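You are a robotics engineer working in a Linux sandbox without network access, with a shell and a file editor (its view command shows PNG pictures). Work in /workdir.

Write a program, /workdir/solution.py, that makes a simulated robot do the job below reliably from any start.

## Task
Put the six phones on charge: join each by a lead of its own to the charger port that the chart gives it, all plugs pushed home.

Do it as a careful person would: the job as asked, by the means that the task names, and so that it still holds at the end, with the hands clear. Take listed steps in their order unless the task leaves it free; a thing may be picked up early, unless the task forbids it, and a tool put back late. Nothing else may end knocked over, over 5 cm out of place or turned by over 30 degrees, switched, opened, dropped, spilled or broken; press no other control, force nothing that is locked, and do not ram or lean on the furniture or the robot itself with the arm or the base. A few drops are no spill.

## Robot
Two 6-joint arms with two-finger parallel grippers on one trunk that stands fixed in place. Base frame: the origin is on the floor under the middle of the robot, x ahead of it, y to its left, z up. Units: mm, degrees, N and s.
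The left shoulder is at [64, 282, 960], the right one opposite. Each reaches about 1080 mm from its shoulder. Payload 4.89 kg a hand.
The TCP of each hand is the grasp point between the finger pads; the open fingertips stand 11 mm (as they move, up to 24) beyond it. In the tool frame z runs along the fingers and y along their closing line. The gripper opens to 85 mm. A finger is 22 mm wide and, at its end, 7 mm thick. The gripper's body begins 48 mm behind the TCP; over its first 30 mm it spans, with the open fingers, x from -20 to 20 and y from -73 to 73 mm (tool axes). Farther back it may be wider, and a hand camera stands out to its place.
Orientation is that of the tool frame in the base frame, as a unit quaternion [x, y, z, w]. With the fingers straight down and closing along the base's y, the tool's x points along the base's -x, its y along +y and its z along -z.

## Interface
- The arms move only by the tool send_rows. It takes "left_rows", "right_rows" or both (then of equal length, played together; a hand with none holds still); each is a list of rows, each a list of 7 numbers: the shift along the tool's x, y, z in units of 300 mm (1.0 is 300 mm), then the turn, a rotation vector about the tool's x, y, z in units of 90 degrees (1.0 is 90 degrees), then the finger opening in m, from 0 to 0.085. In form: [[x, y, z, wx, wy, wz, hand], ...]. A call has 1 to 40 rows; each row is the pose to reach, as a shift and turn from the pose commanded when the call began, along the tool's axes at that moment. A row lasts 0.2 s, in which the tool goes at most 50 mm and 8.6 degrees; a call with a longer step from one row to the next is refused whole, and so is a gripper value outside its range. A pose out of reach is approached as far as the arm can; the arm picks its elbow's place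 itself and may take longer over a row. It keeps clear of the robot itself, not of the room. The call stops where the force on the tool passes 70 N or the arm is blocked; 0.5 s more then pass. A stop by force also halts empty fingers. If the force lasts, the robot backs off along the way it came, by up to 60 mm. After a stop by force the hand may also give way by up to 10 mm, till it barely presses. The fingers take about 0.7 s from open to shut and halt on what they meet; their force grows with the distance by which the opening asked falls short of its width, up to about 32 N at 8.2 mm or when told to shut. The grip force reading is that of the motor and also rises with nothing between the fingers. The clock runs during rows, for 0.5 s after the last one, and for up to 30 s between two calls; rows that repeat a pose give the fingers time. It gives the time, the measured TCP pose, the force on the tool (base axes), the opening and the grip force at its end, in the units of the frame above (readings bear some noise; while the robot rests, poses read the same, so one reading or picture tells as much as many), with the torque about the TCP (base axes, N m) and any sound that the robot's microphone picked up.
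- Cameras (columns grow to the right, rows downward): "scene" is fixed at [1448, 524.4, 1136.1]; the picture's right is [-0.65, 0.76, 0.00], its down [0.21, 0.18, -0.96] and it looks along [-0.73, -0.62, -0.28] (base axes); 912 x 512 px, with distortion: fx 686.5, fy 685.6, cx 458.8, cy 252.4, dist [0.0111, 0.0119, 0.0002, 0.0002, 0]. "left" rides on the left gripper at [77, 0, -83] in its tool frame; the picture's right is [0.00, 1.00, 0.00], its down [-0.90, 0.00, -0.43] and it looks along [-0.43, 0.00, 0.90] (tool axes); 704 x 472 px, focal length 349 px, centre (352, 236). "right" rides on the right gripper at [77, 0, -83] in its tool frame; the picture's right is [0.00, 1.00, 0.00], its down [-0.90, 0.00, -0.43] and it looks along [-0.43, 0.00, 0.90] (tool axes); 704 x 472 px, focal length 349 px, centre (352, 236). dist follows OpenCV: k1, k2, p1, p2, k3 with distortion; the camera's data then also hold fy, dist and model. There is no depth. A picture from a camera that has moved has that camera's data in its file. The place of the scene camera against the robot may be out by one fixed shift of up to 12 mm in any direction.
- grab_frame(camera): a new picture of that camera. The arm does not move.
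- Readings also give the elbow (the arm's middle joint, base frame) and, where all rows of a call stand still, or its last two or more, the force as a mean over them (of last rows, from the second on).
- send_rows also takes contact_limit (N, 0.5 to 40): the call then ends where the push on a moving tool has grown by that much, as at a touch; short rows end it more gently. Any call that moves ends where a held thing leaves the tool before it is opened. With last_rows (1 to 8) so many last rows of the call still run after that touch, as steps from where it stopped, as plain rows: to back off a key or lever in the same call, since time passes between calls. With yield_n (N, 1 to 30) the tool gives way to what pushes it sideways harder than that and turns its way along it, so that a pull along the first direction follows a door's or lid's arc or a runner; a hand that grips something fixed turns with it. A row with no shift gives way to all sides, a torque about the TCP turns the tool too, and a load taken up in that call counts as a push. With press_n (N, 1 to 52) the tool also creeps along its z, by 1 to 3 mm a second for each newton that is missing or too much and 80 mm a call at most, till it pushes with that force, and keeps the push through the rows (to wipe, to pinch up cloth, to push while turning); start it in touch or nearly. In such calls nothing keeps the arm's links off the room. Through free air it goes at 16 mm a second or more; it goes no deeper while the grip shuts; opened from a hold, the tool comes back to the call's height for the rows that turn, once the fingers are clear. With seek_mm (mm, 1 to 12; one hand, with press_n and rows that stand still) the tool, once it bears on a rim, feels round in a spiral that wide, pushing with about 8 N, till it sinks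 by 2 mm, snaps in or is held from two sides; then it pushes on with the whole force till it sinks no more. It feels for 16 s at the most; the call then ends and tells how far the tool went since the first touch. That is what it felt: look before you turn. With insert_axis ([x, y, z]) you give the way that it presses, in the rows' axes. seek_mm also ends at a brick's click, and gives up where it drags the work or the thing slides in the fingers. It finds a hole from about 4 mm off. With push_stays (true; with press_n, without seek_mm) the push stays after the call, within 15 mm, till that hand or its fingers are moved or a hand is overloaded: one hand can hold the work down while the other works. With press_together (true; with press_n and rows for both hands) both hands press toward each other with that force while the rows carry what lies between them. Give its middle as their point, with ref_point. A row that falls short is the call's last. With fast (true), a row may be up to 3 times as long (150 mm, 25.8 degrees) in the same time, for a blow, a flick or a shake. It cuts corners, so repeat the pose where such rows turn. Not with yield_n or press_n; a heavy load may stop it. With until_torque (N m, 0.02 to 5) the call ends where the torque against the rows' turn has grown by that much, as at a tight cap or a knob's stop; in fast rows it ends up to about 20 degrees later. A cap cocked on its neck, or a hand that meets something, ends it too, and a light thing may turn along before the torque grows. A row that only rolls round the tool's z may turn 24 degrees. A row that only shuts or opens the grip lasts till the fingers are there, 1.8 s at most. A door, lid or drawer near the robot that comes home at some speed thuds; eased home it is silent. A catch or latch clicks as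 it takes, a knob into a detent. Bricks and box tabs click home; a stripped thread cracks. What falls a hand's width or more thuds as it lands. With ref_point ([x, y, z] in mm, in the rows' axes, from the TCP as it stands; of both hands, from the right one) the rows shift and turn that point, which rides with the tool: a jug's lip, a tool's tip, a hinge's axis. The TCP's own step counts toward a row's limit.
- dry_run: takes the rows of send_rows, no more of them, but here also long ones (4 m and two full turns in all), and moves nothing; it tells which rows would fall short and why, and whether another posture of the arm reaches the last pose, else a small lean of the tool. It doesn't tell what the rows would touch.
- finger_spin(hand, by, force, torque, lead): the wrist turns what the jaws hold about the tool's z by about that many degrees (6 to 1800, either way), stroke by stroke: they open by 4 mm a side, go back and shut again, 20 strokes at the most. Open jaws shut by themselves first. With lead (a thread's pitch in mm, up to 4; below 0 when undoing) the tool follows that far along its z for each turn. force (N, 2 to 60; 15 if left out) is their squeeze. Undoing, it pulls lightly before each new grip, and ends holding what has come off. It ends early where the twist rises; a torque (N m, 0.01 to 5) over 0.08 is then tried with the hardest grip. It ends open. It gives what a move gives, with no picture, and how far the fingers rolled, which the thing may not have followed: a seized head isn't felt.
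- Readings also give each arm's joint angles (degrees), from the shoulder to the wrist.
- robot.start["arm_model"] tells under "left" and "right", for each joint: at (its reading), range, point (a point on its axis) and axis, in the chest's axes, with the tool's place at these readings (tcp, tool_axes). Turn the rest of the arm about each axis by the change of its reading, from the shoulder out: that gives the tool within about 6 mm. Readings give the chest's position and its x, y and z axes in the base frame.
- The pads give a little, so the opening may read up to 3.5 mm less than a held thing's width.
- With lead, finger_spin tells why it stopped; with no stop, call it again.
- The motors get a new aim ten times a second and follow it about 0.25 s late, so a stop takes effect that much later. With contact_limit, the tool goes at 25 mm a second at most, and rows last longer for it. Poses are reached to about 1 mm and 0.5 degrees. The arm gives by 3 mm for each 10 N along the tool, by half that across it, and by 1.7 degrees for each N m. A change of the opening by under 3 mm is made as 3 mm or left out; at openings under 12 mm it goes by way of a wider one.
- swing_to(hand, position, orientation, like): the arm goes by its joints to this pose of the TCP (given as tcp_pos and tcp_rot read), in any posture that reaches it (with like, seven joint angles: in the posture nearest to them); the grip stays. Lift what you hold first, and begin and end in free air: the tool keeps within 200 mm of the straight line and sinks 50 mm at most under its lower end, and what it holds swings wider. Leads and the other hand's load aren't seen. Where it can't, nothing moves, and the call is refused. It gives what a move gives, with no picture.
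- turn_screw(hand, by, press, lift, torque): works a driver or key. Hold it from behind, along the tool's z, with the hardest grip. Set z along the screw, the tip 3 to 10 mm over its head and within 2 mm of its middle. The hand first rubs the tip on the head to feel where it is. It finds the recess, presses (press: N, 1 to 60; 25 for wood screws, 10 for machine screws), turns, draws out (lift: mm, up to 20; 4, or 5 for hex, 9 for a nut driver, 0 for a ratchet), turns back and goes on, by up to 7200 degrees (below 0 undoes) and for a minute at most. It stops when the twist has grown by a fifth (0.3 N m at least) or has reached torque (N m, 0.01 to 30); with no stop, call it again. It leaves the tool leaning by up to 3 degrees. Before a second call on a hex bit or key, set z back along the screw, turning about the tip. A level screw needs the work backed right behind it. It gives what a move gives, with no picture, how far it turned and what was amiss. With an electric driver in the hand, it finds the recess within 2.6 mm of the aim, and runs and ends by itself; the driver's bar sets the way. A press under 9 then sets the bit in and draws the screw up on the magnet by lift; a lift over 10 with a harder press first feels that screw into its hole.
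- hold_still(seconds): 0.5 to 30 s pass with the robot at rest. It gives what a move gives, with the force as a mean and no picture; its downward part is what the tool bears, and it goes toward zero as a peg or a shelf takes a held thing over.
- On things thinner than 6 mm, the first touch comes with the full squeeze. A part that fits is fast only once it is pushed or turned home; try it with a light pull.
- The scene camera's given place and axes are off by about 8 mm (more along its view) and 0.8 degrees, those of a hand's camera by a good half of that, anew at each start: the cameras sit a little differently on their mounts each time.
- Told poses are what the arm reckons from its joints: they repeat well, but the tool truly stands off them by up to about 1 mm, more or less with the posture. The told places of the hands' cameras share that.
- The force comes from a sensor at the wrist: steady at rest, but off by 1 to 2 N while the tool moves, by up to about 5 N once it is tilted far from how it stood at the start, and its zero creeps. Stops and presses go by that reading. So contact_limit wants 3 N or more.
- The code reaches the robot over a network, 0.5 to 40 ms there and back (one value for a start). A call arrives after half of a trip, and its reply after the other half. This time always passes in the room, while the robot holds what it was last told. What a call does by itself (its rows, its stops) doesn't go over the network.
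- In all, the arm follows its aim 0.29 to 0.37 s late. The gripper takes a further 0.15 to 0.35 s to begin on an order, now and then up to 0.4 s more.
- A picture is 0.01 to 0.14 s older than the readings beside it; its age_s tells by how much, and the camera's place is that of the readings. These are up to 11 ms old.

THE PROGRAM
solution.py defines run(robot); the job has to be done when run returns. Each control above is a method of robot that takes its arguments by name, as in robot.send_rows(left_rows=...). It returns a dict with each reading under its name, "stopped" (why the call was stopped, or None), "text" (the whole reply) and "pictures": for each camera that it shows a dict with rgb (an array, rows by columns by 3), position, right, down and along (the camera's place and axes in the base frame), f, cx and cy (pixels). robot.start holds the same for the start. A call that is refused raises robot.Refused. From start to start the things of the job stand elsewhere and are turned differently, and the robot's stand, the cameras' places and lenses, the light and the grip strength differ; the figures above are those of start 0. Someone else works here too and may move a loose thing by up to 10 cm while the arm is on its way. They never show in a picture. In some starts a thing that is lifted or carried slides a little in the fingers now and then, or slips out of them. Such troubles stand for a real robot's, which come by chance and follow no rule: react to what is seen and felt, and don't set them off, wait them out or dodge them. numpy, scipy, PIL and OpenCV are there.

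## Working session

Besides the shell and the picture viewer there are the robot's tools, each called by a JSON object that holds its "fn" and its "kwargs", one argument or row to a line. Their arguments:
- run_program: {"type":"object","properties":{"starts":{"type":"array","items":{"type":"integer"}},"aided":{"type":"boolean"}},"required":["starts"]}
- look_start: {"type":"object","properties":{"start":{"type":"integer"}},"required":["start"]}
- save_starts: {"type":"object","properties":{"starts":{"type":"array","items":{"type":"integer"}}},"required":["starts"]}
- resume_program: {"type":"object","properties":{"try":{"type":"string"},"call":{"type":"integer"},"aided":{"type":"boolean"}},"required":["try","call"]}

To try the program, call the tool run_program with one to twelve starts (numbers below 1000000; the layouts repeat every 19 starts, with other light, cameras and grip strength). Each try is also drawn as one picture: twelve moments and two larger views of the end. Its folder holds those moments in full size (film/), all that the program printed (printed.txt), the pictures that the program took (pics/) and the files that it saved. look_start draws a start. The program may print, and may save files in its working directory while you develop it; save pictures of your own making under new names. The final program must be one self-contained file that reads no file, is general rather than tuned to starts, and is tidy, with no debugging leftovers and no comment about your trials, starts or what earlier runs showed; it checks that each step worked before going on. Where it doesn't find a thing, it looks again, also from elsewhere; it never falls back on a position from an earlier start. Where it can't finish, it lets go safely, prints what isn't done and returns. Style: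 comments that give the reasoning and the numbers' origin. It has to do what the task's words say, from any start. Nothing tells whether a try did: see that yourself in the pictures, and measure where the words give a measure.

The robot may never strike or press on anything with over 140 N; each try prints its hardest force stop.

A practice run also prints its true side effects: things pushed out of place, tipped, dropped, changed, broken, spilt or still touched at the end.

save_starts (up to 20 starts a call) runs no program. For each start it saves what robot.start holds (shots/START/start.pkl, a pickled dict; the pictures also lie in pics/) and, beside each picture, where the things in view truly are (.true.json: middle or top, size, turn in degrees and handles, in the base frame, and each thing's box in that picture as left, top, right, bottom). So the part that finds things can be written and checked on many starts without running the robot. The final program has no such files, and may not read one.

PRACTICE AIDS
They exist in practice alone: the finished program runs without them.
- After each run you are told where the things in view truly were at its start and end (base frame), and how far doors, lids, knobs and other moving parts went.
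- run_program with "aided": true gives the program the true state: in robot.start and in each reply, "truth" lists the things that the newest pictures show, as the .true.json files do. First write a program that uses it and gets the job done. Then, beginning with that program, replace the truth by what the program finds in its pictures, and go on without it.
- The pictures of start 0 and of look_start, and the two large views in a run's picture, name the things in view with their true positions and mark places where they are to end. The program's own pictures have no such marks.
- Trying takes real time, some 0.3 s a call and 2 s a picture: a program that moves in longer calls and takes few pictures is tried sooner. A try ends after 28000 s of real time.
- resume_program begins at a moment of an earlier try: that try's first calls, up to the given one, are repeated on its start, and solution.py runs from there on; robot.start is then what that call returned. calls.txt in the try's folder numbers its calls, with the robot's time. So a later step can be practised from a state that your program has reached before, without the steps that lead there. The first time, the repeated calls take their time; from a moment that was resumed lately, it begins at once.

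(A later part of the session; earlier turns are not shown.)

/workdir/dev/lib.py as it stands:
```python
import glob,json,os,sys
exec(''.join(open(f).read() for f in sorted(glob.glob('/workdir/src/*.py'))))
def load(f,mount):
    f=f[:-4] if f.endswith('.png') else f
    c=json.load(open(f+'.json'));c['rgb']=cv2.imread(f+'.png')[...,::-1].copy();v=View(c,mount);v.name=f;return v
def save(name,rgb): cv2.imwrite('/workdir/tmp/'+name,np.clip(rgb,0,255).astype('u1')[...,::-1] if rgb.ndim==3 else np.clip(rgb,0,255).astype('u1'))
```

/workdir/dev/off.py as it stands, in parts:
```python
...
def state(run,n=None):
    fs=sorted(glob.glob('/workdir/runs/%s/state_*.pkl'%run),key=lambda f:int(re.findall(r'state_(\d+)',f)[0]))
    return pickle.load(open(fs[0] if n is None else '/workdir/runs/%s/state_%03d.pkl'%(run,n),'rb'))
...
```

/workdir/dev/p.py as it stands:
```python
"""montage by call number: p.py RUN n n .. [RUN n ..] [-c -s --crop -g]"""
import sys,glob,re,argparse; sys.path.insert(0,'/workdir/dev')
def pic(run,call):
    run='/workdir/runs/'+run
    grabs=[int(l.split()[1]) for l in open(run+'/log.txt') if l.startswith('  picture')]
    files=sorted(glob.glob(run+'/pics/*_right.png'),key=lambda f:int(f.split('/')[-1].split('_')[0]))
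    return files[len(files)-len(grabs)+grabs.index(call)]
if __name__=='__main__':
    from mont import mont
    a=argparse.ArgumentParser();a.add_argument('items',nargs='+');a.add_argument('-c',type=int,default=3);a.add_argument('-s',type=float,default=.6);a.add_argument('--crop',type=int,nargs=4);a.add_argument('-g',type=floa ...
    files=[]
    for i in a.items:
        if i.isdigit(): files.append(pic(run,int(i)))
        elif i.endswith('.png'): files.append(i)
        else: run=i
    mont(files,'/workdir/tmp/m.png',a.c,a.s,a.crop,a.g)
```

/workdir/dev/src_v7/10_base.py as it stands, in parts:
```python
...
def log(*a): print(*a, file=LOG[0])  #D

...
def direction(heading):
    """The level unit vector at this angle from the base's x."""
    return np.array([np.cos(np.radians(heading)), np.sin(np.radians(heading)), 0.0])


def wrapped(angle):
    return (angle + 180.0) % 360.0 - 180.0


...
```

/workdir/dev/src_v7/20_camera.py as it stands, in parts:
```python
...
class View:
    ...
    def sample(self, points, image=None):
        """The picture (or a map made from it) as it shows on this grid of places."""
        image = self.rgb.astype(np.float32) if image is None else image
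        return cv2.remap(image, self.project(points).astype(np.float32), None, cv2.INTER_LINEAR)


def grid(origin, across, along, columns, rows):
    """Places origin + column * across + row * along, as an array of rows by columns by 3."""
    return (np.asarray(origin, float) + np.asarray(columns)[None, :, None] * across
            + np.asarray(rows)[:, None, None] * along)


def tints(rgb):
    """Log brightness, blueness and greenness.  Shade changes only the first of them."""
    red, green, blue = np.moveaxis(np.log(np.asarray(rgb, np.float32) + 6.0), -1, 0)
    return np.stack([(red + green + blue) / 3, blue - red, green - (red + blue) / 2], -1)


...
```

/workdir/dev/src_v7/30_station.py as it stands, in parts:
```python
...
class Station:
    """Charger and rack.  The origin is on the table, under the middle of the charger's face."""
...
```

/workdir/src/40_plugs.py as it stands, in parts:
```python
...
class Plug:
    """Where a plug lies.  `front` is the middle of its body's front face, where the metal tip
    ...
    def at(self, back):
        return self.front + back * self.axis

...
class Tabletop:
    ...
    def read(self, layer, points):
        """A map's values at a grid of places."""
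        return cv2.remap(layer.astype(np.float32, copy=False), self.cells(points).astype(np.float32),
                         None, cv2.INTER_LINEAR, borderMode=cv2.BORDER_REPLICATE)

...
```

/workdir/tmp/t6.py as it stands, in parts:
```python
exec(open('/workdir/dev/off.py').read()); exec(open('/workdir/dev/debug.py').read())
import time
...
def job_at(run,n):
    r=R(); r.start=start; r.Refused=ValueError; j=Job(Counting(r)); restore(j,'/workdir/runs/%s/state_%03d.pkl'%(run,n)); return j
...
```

View /workdir/tmp/m.png

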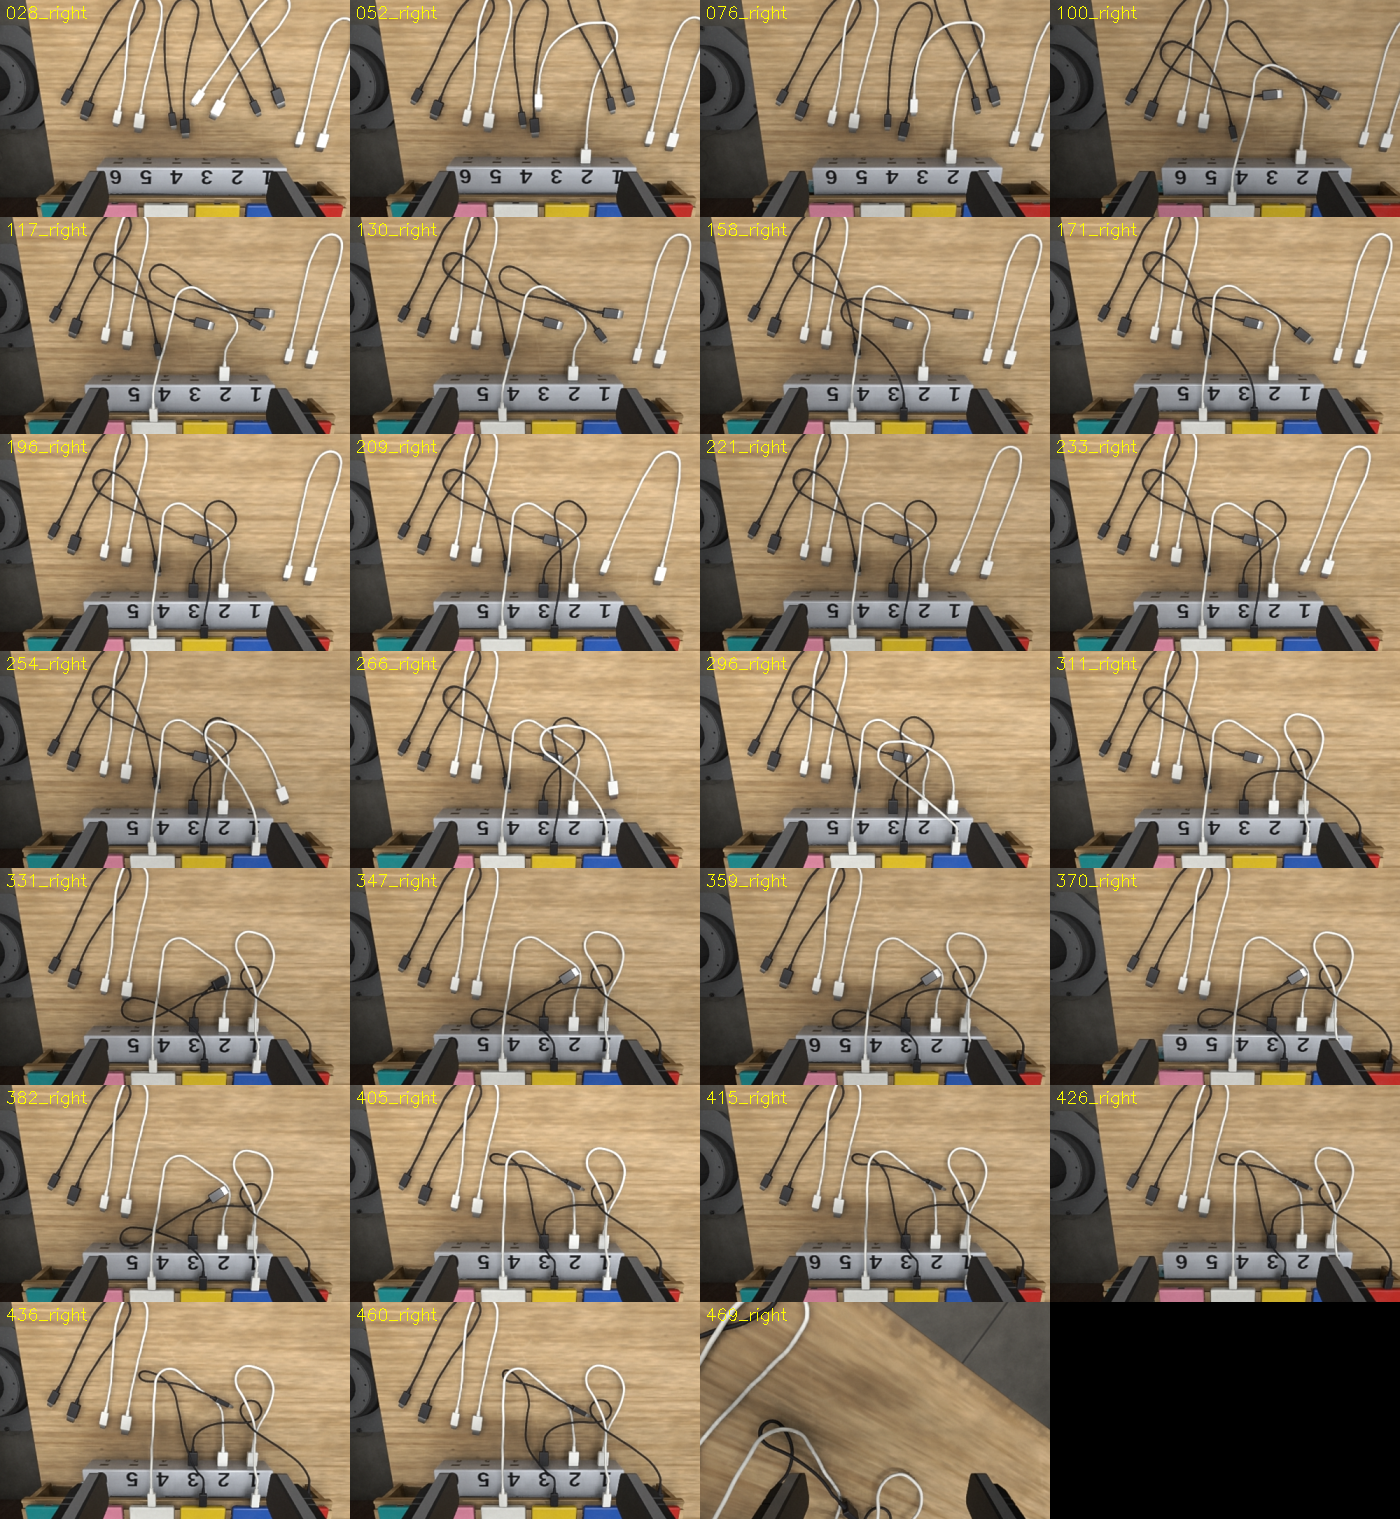

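```bash
cd /workdir; cat dev/off.py; cat dev/ov.py; ls runs | tr '\n' ' '
```

```text
"""offline access to a run's pictures"""
exec(open('/workdir/dev/lib.py').read())
import re; sys.path.insert(0,'/workdir/dev'); from p import pic
LOG[0]=open('/dev/null','w')
def state(run,n=None):
    fs=sorted(glob.glob('/workdir/runs/%s/state_*.pkl'%run),key=lambda f:int(re.findall(r'state_(\d+)',f)[0]))
    return pickle.load(open(fs[0] if n is None else '/workdir/runs/%s/state_%03d.pkl'%(run,n),'rb'))
def top_of(run,call):
    D=state(run); st=Station(*D['station'][:2]); st.cast=D['station'][2]
    return Tabletop(load(pic(run,call),D['mount']),st)
def closes(run):
    """(pics, found plug, truth offset or None)"""
    L=open('/workdir/runs/%s/log.txt'%run).read().splitlines(); pics=[]; out=[]
    for i,l in enumerate(L):
        if l.startswith('  picture'): pics.append(int(l.split()[1]))
        m=re.match(r'close (\w)(\w)\(([-\d]+),([-\d]+),([-\d]+) q([-\d.]+)',l)
        if m: out.append((pics[-2:],m.groups(),[x for x in L[i+1:i+4] if 'truth' in x]))
    return out
"""montage of the first picture of each step: ov.py RUN [from to] [-c -s]"""
import sys,re,subprocess
run=sys.argv[1]; lo,hi=(int(sys.argv[2]),int(sys.argv[3])) if len(sys.argv)>3 else (0,1e9)
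L=open('/workdir/runs/%s/log.txt'%run).read().splitlines(); out=[]; want=False
for l in L:
    if l.startswith('-- state'): want=lo<=int(l.split()[2])<=hi
    if l.startswith('  picture'):
        last=l.split()[1]
        if want: out.append(last); want=False
if hi>=int(last) and last not in out: out.append(last)
print(out)
subprocess.run(['python','/workdir/dev/p.py',run,*out,'-c','4','-s','0.7','--crop','90','50','590','360']+sys.argv[4:])
002_start0 003_start1 003_start2 003_start3 003_start4 003_start5 003_start6 003_start7 003_start8 003_start9 004_start0 005_start0 006_start0 007_start0 008_start0 009_start0 010_start0 011_start0 012_start0 012_start1 012_start2 012_start3 012_start4 012_start5 012_start6 012_start7 013_start0 013_start1 013_start4 013_start5 014_start5 015_start0 016_start0 017_start0 017_start4 018_start0 019_start0 020_start0 021_start0 022_start0 022_start1 022_start3 022_start4 023_start5 024_start0 025_start0 026_start0 027_start0 027_start10 027_start2 027_start5 028_start0 028_start1 028_start10 028_start4 029_start0 029_start10 029_start3 029_start6 030_start6 031_start6 032_start0 032_start10 032_start3 032_start6 033_start3 034_start26 034_start46 034_start66 034_start87 035_start111 035_start131 035_start151 035_start31 035_start46 035_start51 035_start71 035_start91 
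```

```bash
cd /workdir; cat > dev/lay.py <<'EOF'
"""first overviews of layouts, rectified"""
import sys
exec(open('/workdir/dev/off.py').read())
R={0:'032_start0',1:'028_start1',2:'027_start2',3:'032_start3',4:'028_start4',5:'027_start5',6:'032_start6',7:'034_start26',8:'035_start46',9:'034_start66',10:'032_start10',11:'034_start87',12:'035_start31',13:'035_start51',14:'035_start71',15:'035_start91',16:'035_start111',17:'035_start131',18:'035_start151'}
tiles=[]
for k in map(int,sys.argv[1:]):
    run=R[k]; L=open('/workdir/runs/%s/log.txt'%run).read().splitlines(); want=False
    for l in L:
        if l.startswith('-- state'): want=True
        if want and l.startswith('  picture'): n=int(l.split()[1]); break
    D=state(run); st=Station(*D['station'][:2]); v=load(pic(run,n),D['mount'])
    im=v.sample(grid(st.at(0,0,3),st.across,st.ahead,np.arange(-260,300,1/1.25),np.arange(290,10,-1/1.25))).astype(np.uint8)
    im=np.ascontiguousarray(im[...,::-1]); cv2.putText(im,str(k),(5,25),0,0.8,(0,255,255),2); tiles.append(im)
while len(tiles)%2: tiles.append(tiles[0]*0)
cv2.imwrite('/workdir/tmp/m.png',np.vstack([np.hstack(tiles[i:i+2]) for i in range(0,len(tiles),2)]))
EOF
python dev/lay.py 0 3 6 8 10 12 15 17; cp tmp/m.png tmp/m1.png; python dev/lay.py 1 2 4 5 7 9 11 13 14 16 18; python -c "
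import cv2
im=cv2.imread('/workdir/tmp/m.png'); cv2.imwrite('/workdir/tmp/m2.png',cv2.resize(im,None,fx=0.6,fy=0.6,interpolation=cv2.INTER_AREA))"
```

```text
(no output)
```

View /workdir/tmp/m1.png

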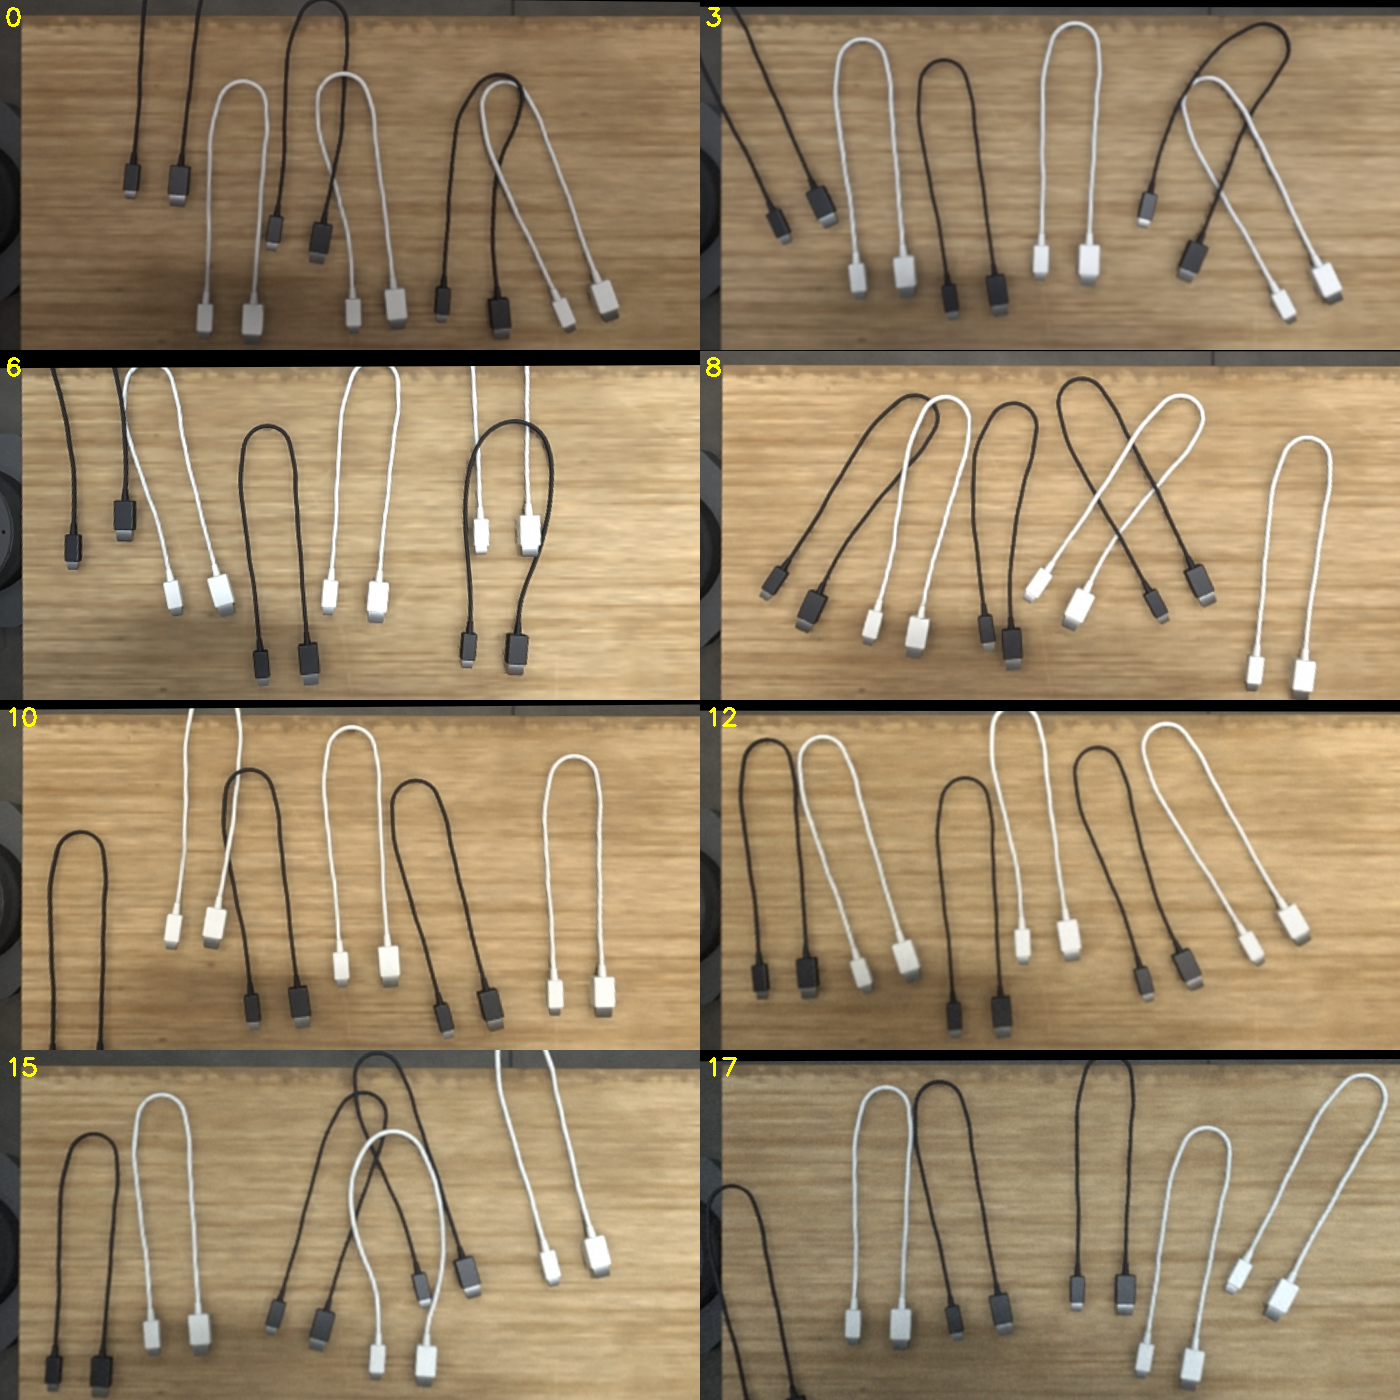

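View /workdir/tmp/m2.png

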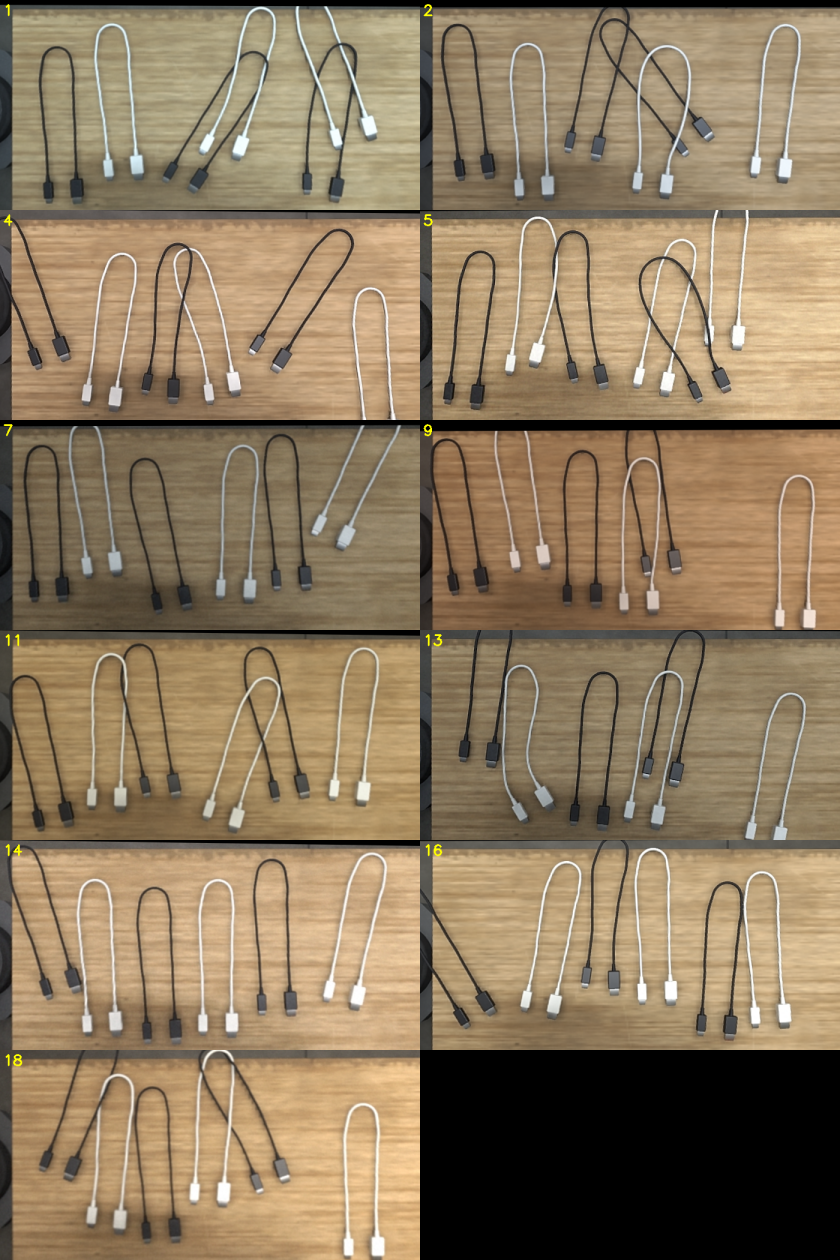

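```bash
cd /workdir; awk '/-- state 40/,/-- state 78/' runs/035_start46/log.txt | cut -c1-170 | grep -v "^overview\|adopt" | head -70; python dev/p.py 035_start46 44 46 63 65 74 80 -c 3 -s 0.66
```

```text
-- state 40
    r 8 aim [ 784.5   17.4 1029.1] at [ 785.3   17.7 1029.4] F [ 0.1 -0.5 -0.6] gap 85.1 t 70.4  
  picture 42
===== sw(790,19,89 q0.71) for phone 3 in the rack
    r 6 aim [665.5  19.3 855.1] at [665.8  19.7 855.6] F [-0.5 -0.4  0.1] gap 85.1 t 76.6  
  picture 44
    r 4 aim [790.5  19.4 855.1] at [790.6  19.4 854.8] F [-1.   0.5  0.2] gap 85.1 t 78.2  
  picture 46
close sw(790,20,89 q0.73)
   truth small white plug [ 0.8 -0.1  0.4] 89.0 tilt 0
  other 0.71
take sw(790,20,89 q0.73) 0 0 0
  way 6 -12 0.76 of 1.69
    r 5 aim [796.1  11.2 807.8] at [796.5  11.3 807.6] F [-0.5 -0.1 -0.3] gap 0.0 t 80.4  
    r 11 aim [790.1  11.3 772.8] at [790.4  11.5 773. ] F [-0.4 -0.4 -0.6] gap 0.0 t 83.3  
    r 1 aim [790.2  11.4 772.9] at [790.4  11.5 773.1] F [-0.5 -0.6 -0.3] gap 19.9 t 84.8  
    r 5 aim [790.1  11.3 764.3] at [790.5  11.5 764.5] F [-0.6 -0.2  0.1] gap 19.9 t 86.5  
    r 5 aim [790.3  23.3 764.4] at [790.5  23.4 764.1] F [ 0.1  0.  -1. ] gap 19.9 t 88.2  
    r 1 aim [790.4  23.3 764.3] at [790.5  23.4 764.2] F [ 0.  -0.2 -0.1] gap 12.0 t 89.5  
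hold [-14.1  -0.   21.6] 12.0
    r 5 aim [790.5  23.4 855.9] at [790.3  23.4 764.5] F [-0.4  0.1  0.2] gap 12.7 t 90.3 stopped in row 1 (right hand): the force on the tool changed by as muc 
    r 5 aim [790.3  23.4 855.9] at [790.2  23.5 811.6] F [-0.5  0.4 -0.4] gap 11.6 t 93.2 stopped in row 4 (right hand): the force on the tool changed by as muc 
TROUBLE the small plug is caught under something, or has slipped
put down sw(804,13,89 q0.73)
    r 4 aim [790.2  23.5 855.9] at [790.2  22.7 817.4] F [ 2.1 -1.8  0.3] gap 12.7 t 94.0 stopped in row 2 (right hand): the held thing left the tool; the comma 
    r 7 aim [804.6  16.5 784.2] at [804.6  16.2 784.4] F [-0.6 -0.3 -0.3] gap 12.0 t 96.1  
    r 8 aim [804.6  16.5 763.2] at [804.8  16.3 764.3] F [-0.1  0.2  1.4] gap 11.6 t 98.7 stopped in row 8 (right hand): the force on the tool changed by as muc 
    r 1 aim [804.8  16.3 764.3] at [804.8  16.3 764.2] F [-0.5  0.3  0.9] gap 20.3 t 100.0  
    r 5 aim [804.8  16.3 855.9] at [803.8  16.1 855.9] F [-0.7 -0.3 -1.1] gap 20.3 t 101.6  
-- state 59
    r 7 aim [ 759.5   17.4 1029.1] at [ 759.6   17.8 1029.1] F [-0.3 -0.8 -0.9] gap 84.7 t 103.7  
  picture 61
===== sw(807,12,90 q0.76) for phone 3 in the rack
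    r 6 aim [682.   11.4 855.1] at [682.3  11.8 855.1] F [-0.4 -0.5 -0.2] gap 84.7 t 110.0  
  picture 63
    r 4 aim [807.   11.5 855.1] at [806.6  11.4 854.6] F [-0.7 -0.3 -0.3] gap 84.7 t 111.7  
  picture 65
close sw(806,13,90 q0.73)
   truth small white plug [ 0.5 -0.5  0.4] 90.0 tilt 1
  other 0.67
take sw(806,13,90 q0.73) 0 0 0
  way 6 0 1.11 of 1.85
    r 5 aim [812.5  15.7 807.8] at [812.4  16.3 808.1] F [ 0.  -0.4  0. ] gap 0.0 t 114.7  
    r 12 aim [806.5  15.7 772.8] at [806.5  16.1 773. ] F [-0.6 -0.1  0.4] gap 0.0 t 117.7  
    r 1 aim [806.5  15.8 772.9] at [806.5  16.1 773. ] F [-0.9  0.1  0.3] gap 19.9 t 119.0  
    r 5 aim [806.5  15.7 764.3] at [806.5  16.1 764.5] F [-0.3  0.1  0.5] gap 19.9 t 120.7  
    r 1 aim [806.5  15.8 764.4] at [806.7  15.9 765.3] F [-0.6 -0.8  2.7] gap 12.3 t 126.4  
hold [-14.3  -0.   22.7] 12.3
    r 6 aim [806.2  15.9 855.9] at [806.   16.2 855.4] F [-0.3 -0.8 -0.5] gap 12.7 t 130.9  
insert phone 3 in the rack [ 755.6 -111.6  830.9] -0.14078354133299192 [-0.  3.  0.]
    r 6 aim [755.5 -98.1 850.9] at [756.2 -98.6 851. ] F [-0.2  0.4  0. ] gap 12.0 t 132.8  
    r 8 aim [ 755.5 -101.1  830.9] at [ 755.8 -100.4  830.6] F [0.2 0.7 0.7] gap 12.0 t 135.1  
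  picture 74
   in hand  [ 0.3 -0.   1.1] 90.0 89 [806.0, 813.0]
    r 10 aim [ 755.6 -100.9  830.8] at [ 755.3 -112.1  830.9] F [ 2.6 21.5  0. ] gap 12.0 t 137.8  ['heard: snap']
  try 0 0 depth 6.5 True
    r 4 aim [ 755.3 -112.1  830.9] at [ 756.  -111.4  830.4] F [-0.9  1.1 -0.4] gap 12.0 t 139.3  
SEATED phone 3 in the rack (0, 0) off [ 0.4  0.2 -0.5] F [-0.9  1.1 -0.4]
    r 1 aim [ 756.  -111.4  830.4] at [ 756.1 -111.4  830.5] F [-0.7  0.2 -0.4] gap 21.3 t 140.6  
    r 4 aim [ 756.1 -111.4  855.9] at [ 755.5 -111.7  856.6] F [ 0.  -0.2 -0.1] gap 21.3 t 142.1  
-- state 78
-- state 407
    r 8 aim [ 804.5   17.4 1029.1] at [ 804.4   17.7 1029.3] F [ 0.  -0.7 -0.3] gap 84.7 t 833.9  
  picture 409
    r 5 aim [634.5  12.2 999.1] at [634.6  12.1 999.1] F [ 0.3 -0.9 -0.5] gap 84.7 t 839.1  
  picture 411
    r 7 aim [894.5  -7.5 989.1] at [894.1  -7.3 988.6] F [-0.3 -0.1 -0.1] gap 84.7 t 841.3  
  picture 413
  single [ww(709,-12,79 q0.78), sw(673,-6,74 q0.78), wb(625,8,64 q0.74), sb(595,29,56 q0.72), sb(872,9,151 q0.55), sw(833,35,140 q0.49), sw(758,56,260 q0.43), sw(920,-14,
  overlay [sw(673,-5,74 q0.76), sb(595,28,56 q0.75), ww(709,-12,79 q0.74), wb(625,7,64 q0.72), sb(871,9,337 q0.49), sw(839,31,141 q0.41), sw(699,111,258 q0.40), sw(692,74
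```

View /workdir/tmp/m.png

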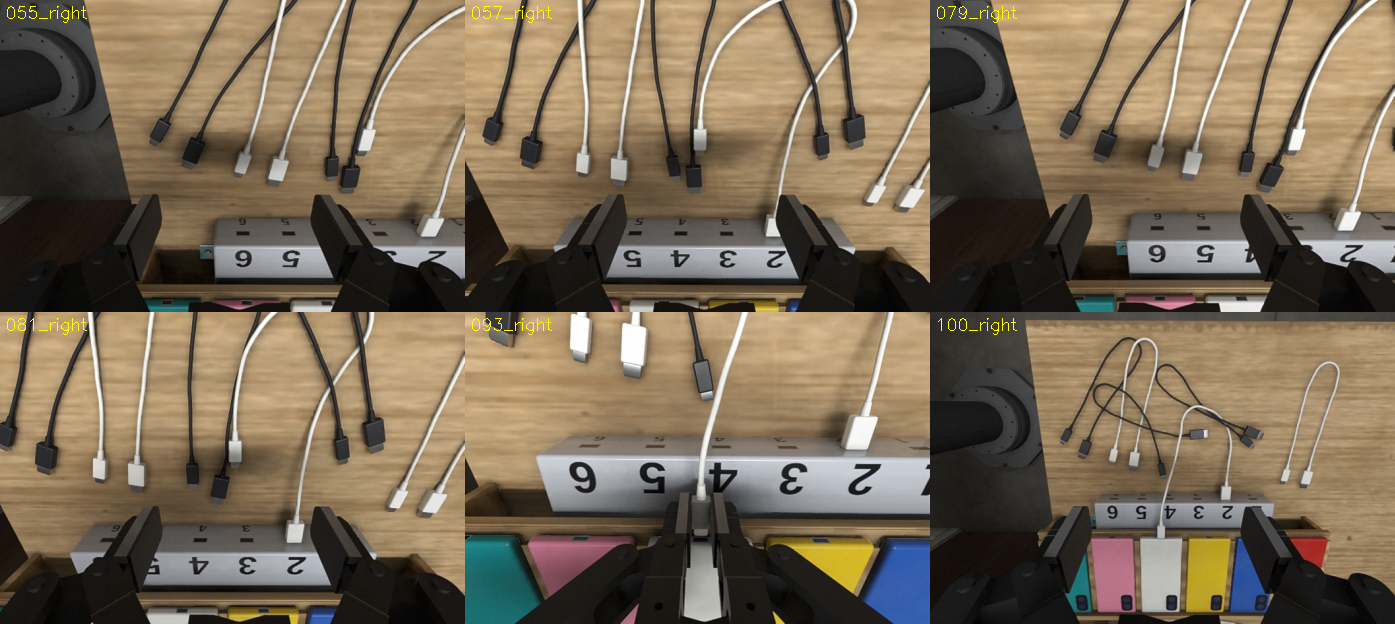

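```bash
cd /workdir
cat > tmp/t8.py <<'EOF'
exec(open('/workdir/dev/off.py').read())
tiles=[]
for run in ['035_start131','027_start5','034_start66','035_start51']:
    D=state(run); ch=D['chart']; 
    L=open('/workdir/runs/%s/log.txt'%run).read().splitlines()
    pics=[int(l.split()[1]) for l in L if l.startswith('  picture')]
    print(run,[l for l in L if l.startswith('chart')][0], ch['near_edge'])
    for n in pics[2:4]:
        v=load(pic(run,n),D['mount'])
        im=v.sample(grid(ch['middle'],ch['across'],ch['down'],np.arange(-350,350,2),np.arange(-260,260,2))).astype(np.uint8)
        im=np.ascontiguousarray(im[...,::-1])
        for k in range(-300,301,100):
            cv2.line(im,((k+350)//2,0),((k+350)//2,8),(0,255,255)); cv2.line(im,(0,(k+260)//2),(8,(k+260)//2),(0,255,255))
        cv2.circle(im,(175,130),3,(0,0,255)); tiles.append(im)
cv2.imwrite('/workdir/tmp/m.png',np.vstack([np.hstack(tiles[i:i+4]) for i in range(0,len(tiles),4)]))
EOF
python tmp/t8.py; ls runs/035_start131/film | head -20; cat tmp/t7.py | head -40
```

```text
035_start131 chart 489 [ 811.9 -340.8  908.9] [16.  95.3 25.6] [ 663.8 -413.3  822.2] [1028.4 -295.2 1095.5] 633.82173073042
027_start5 chart 378 [ 788.8 -330.9  890.3] [-4.9 96.4 26.3] [ 613.3 -375.4  831.1] [ 988.2 -306.6 1076. ] 583.3256953034847
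034_start66 chart 511 [ 784.1 -356.1  913.9] [ 8.4 96.2 26. ] [ 628.8 -418.9  829.6] [ 998.5 -323.7 1097. ] 598.8239094981438
035_start51 chart 340 [ 761.1 -386.7  897.2] [23.4 93.7 25.7] [ 626.6 -470.2  833.1] [ 998.3 -336.2 1088.5] 596.557337775836
00_0s.png
01_56s.png
02_98s.png
03_161s.png
04_230s.png
05_361s.png
06_498s.png
07_726s.png
08_850s.png
09_1051s.png
10_1233s.png
11_1464s.png
exec(open('/workdir/tmp/t6.py').read().split("if __name__")[0])
def cl(j,pos,axes):
    f=j.hand.forearm(pos,axes)
    if f is None: return '  -  '
    e,w=f; c=j.chart; share=np.clip((c.near_edge-e[0])/(w[0]-e[0]),0,1); p=e+share*(w-e)
    return '%.0f/%.0f(%.0f,z%.0f)'%((w-c.middle)@c.normal,(p-c.middle)@c.normal,w[0]-c.near_edge,p[2])
for run in ('035_start131','035_start111','027_start5'):
    D=state(run); j=job_at(run,D['n']); st=j.station; print(run,j.chart.near_edge)
    for h in j.holes:
        if h.name[:7] in('port 1','port 2','phone 1','phone 2','phone 3','phone 4','phone 5','phone 6'):
            print(h.name[:7],*[ '%d:'%p+cl(j,h.place-hand_frame(90,p)@[-14-.3*p,0,21],hand_frame(90,p,1)) for p in (-5,0,5,10)],'lean',cl(j,h.place-hand_frame(90,0,28)@[-19.5,0,14],hand_frame(90,0,28)))
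```

View /workdir/tmp/m.png

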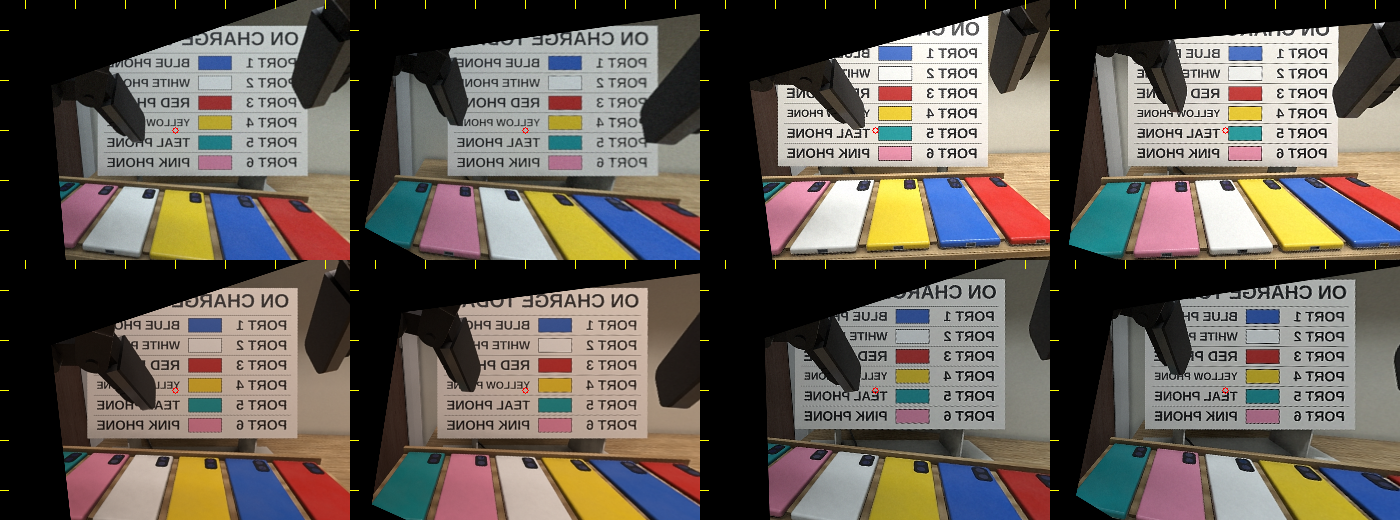

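```bash
cd /workdir; grep -n "^inspect\|picture" runs/035_start151/log.txt | awk -F'[: ]+' '/picture/{p=p" "$3} /inspect/{if(p!=""){print p; p=""}}' | awk '{print $(NF-6),$(NF-5),$(NF-4),$(NF-3),$(NF-2),$(NF-1),$NF}'
```

```text
432 434 436 438 440 442 444
458 460 462 464 466 468 470
484 486 488 490 492 494 496
512 514 516 518 520 522 524
540 542 544 546 548 550 552
```

```bash
cd /workdir; python dev/p.py 035_start151 464 466 468 470 492 496 -c 3 -s 1.0 --crop 120 60 584 330 -g 0.7
```

```text
(no output)
```

View /workdir/tmp/m.png

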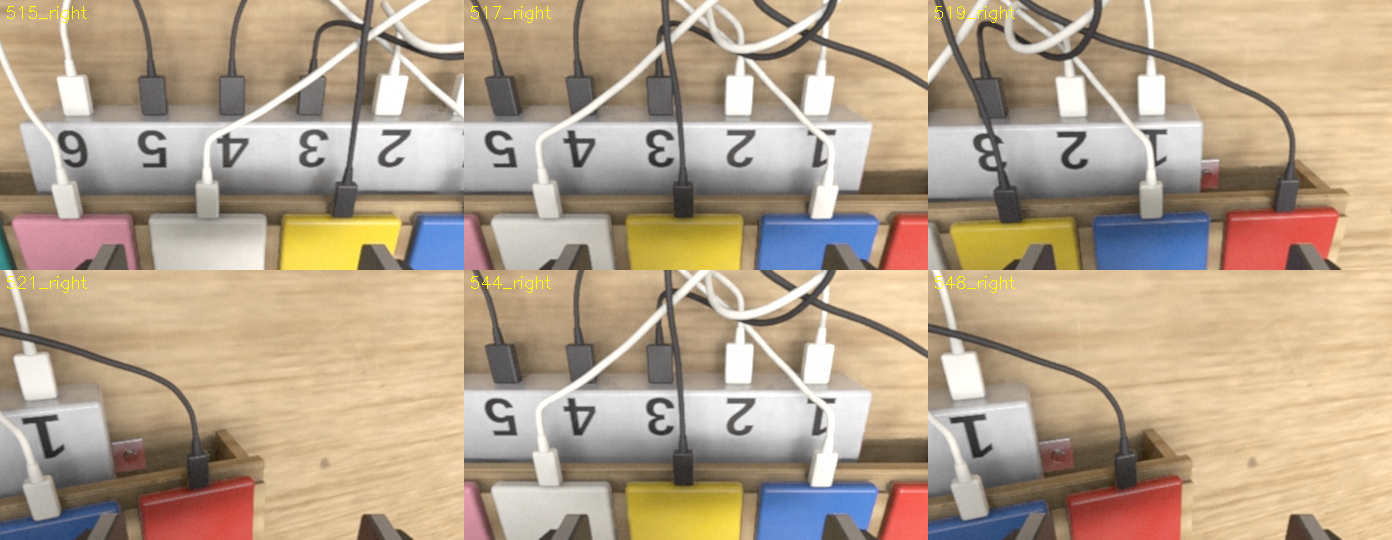

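```bash
cd /workdir; cp -r src dev/src_v8; cat dev/ed.py; cat tmp/t6.py | head -30; cat > tmp/t9.py <<'EOF'
exec(open('/workdir/tmp/t6.py').read().split("if __name__")[0])
def as_seated2(plug, views):
    kind = plug.kind
    columns, shifts = np.arange(-14, 14.1, 0.25), np.arange(-2.5, 2.6, 0.25)
    parts = ((kind.width, kind.height, np.arange(2, kind.length - 1)), (SW, 0, kind.length + np.arange(2, 9)))
    maps = [tints(view.rgb)[..., :2] for view in views]
    trials = []
    for turn, tilt in itertools.product(range(-14, 15), range(-12, 13, 2)):
        trial = Plug(kind, plug.front, plug.heading + turn, plug.white, 0.0, tilt)
        across = direction(trial.heading - 90)
        for view, tint in zip(views, maps):
            sight = trial.middle - view.pos
            sharpness = 0
            for width, height, rows in parts:
                flank = width / 2 + 0.4 * height * abs(sight @ across / sight[2])
                profile = view.sample(grid(trial.front, across, trial.axis, columns, rows), tint).mean(0)
                edges = np.linalg.norm(profile[6:] - profile[:-6], axis=1)
                left, right = (np.interp(shifts + side * flank, columns[3:-3], edges) for side in (-1, 1))
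                sharpness = sharpness + np.sqrt(left * right)
            trial.score += sharpness.max() / len(views) / 2
        trials.append(trial)
    return max(trials, key=lambda trial: trial.score * (1 - abs(trial.tilt) / 300))
SW=5.0
import time
for run in ('035_start51','035_start71','035_start151'):
    L=open('/workdir/runs/%s/log.txt'%run).read().splitlines(); pics=[]; sweeps=[]; prev=False
    for l in L:
        if l.startswith('  picture'): pics.append(int(l.split()[1]))
        if l.startswith('inspect'):
            if not prev: sweeps.append((pics[-7:],{}))
            m=re.match(r'inspect (port \d|phone \d).*? (\w\w)\(.*\) ([\d.]+) \[(.*)\]',l); sweeps[-1][1][m.group(1)]=m.groups()[1:]
        prev=l.startswith('inspect')
    D=state(run); j=job_at(run,D['n']); st=j.station
    for ps,T in sweeps:
        views=[load(pic(run,n),D['mount']) for n in ps]; out=[]; t0=time.time()
        for h in j.holes:
            code,old,tr=T[h.name[:7].strip()]
            near=sorted(views,key=lambda v:abs(j.across(v.pos)-j.across(h.place)))
            p=as_seated2(Plug(h.kind,h.place,st.heading,code[1]=='w',1.0),near[:3])
            out.append('%s%s %d/%d q%.1f %s'%(h.name[1]+h.name[:7].strip()[-1],code[1],wrapped(p.heading-st.heading),p.tilt,p.score,tr.replace('.0','').replace(' ','').replace('-180','0').replace('180','0')))
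        print(run,'%.0fs'%(time.time()-t0),' | '.join(out))
EOF
python tmp/t9.py
```

```text
"""tiny edit helpers"""
def sub(name, old, new, n=1):
    p='/workdir/src/'+name if '/' not in name else name; s=open(p).read()
    assert s.count(old)>=1, ('missing', old[:60])
    assert n!=1 or s.count(old)==1, ('ambiguous', old[:60], s.count(old))
    open(p,'w').write(s.replace(old,new))
def between(name, start, stop, new):
    """replace from `start` up to (not including) `stop` (None = end of file)"""
    p='/workdir/src/'+name if '/' not in name else name; s=open(p).read()
    assert s.count(start)==1, ('start', start, s.count(start))
    i=s.index(start); j=len(s) if stop is None else s.index(stop,i+1)
    open(p,'w').write(s[:i]+new+s[j:])
B,C,S,H,P,V,K,J='10_base.py 20_camera.py 30_station.py 35_chart.py 40_plugs.py 50_survey.py 60_skills.py 70_job.py'.split()
exec(open('/workdir/dev/off.py').read()); exec(open('/workdir/dev/debug.py').read())
import time
start=pickle.load(open('/workdir/shots/0/start.pkl','rb'))
class R: pass
def job_at(run,n):
    r=R(); r.start=start; r.Refused=ValueError; j=Job(Counting(r)); restore(j,'/workdir/runs/%s/state_%03d.pkl'%(run,n)); return j
LOG[0]=sys.stdout
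if __name__=='__main__':
  run='034_start46'
  for n,pics,xy in [(133,(141,143),(895,14)),(163,(171,173),(891,1)),(223,(231,233),(874,-4)),(279,(287,289),(885,-5)),(335,(339,341),(888,-9))]:
    j=job_at(run,n); views=[load(pic(run,c),j.mount) for c in range(n+2,pics[0],2)]
    it=iter(views); j.look_around=lambda stands:[next(it) for _ in stands]; LOG[0]=open('/dev/null','w'); j.overview()
    end=min(j.loose(),key=lambda e:np.linalg.norm(e.plug.middle[:2]-xy)); it2=iter([load(pic(run,c),j.mount) for c in pics]); j.look_from=lambda *a:next(it2); j.truth=[]
    tops=j.look_at(end); LOG[0]=sys.stdout
    t=time.time(); others=[o for o in j.ends if o is not end]; g=j.plan_grasp(end.plug,[0,5,10,15],others,PLAIN); t1=time.time(); g2=j.plan_grasp(end.plug,[0,5,10,15],others,PLAIN,shove=True)
    print(n,end.plug,end.twin.plug,g and (g.turn,g.pitch,g.roll),g2 and (g2.turn,g2.pitch,g2.roll),'%.1f %.1f'%(t1-t,time.time()-t1))
    if g2: j.way_in(end,g2.pos+9*UP,g2.axes,tops,g2)
  j=job_at('034_start66',394); j.all_truth=[]
  j.look_around=lambda stands:[load(pic('034_start66',c),j.mount) for c in (415,396,376)]
  t=time.time(); print(j.inspect(),time.time()-t)
035_start51 43s o1w 0/0 q0.9 (0,90) | o2w 0/0 q1.0 (0,90) | o3b 0/-2 q0.9 (0,90) | o4b 0/0 q0.9 (0,90) | o5b 0/-2 q1.0  | o6w -1/0 q0.9 (0,90) | h1b 0/-6 q0.7  | h2w -1/0 q0.7 (0,89) | h3w -1/6 q0.8 (179,88) | h4b 0/0 q1.1 (0,89) | h5w 0/4 q0.8 (0,89) | h6b 0/-2 q0.8 (0,89)
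035_start71 44s o1w 0/0 q0.7 (0,91) | o2w 0/0 q0.8 (0,90) | o3b 0/-2 q0.6 (0,90) | o4b 0/0 q0.7 (0,90) | o5b 0/-2 q0.6  | o6w 0/0 q0.7 (0,90) | h1b 0/0 q0.5  | h2w -1/4 q0.7 (0,89) | h3w -1/4 q0.7 (179,88) | h4b -1/2 q0.7 (0,90) | h5w 0/6 q0.7 (0,86) | h6b 1/0 q0.5 (0,89)
035_start151 41s o1w 0/0 q0.5 (0,90) | o2w -1/4 q0.7 (0,90) | o3b -2/-6 q0.4 (0,90) | o4b 0/0 q0.5 (0,90) | o5b 0/0 q0.5  | o6w 0/0 q0.6 (0,90) | h1b 1/0 q0.4  | h2w -1/4 q0.6 (0,89) | h3w -1/2 q0.6 (179,90) | h4b -1/6 q0.6 (0,89) | h5w 0/8 q0.7 (0,86) | h6b -1/0 q0.4 (0,89)
035_start151 41s o1w 0/0 q0.7 (0,90) | o2w 1/0 q0.7 (0,90) | o3b 1/0 q0.5 (0,90) | o4b 0/0 q0.5 (0,90) | o5b 0/0 q0.5  | o6w 0/0 q0.6 (0,90) | h1b 0/0 q0.4  | h2w -1/4 q0.6 (0,89) | h3w -1/2 q0.6 (0,90) | h4b -2/6 q0.6 (0,89) | h5w 0/8 q0.7 (0,86) | h6b -1/0 q0.4 (0,89)
035_start151 44s o1w 0/0 q0.7 (0,90) | o2w 0/0 q0.7 (0,90) | o3b 2/-4 q0.5 (0,90) | o4b 0/0 q0.5 (0,90) | o5b 0/0 q0.5  | o6w 0/0 q0.6 (0,90) | h1b 0/0 q0.4  | h2w -1/4 q0.6 (0,89) | h3w -1/4 q0.6 (179,90) | h4b -1/6 q0.6 (0,89) | h5w 0/6 q0.6 (0,86) | h6b -1/0 q0.4 (0,89)
035_start151 44s o1w 0/0 q0.7 (0,90) | o2w 0/0 q0.7 (0,90) | o3b 0/0 q0.5 (0,90) | o4b 0/0 q0.5 (0,90) | o5b 0/-2 q0.5  | o6w 0/0 q0.7 (0,90) | h1b 0/0 q0.4  | h2w -1/4 q0.6 (0,89) | h3w -5/-4 q0.6 (175,96) | h4b -1/4 q0.6 (-179,91) | h5w 0/6 q0.7 (0,86) | h6b -1/0 q0.4 (0,89)
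035_start151 44s o1w 0/0 q0.7 (0,90) | o2w 0/2 q0.8 (0,90) | o3b 0/0 q0.5 (0,90) | o4b 0/0 q0.5 (0,90) | o5b 0/-2 q0.4  | o6w 0/0 q0.6 (0,90) | h1b 0/0 q0.4  | h2w -1/4 q0.6 (0,89) | h3w -1/0 q0.6 (0,94) | h4b -1/4 q0.6 (-179,90) | h5w 0/6 q0.7 (0,86) | h6b -1/0 q0.5 (0,89)
```

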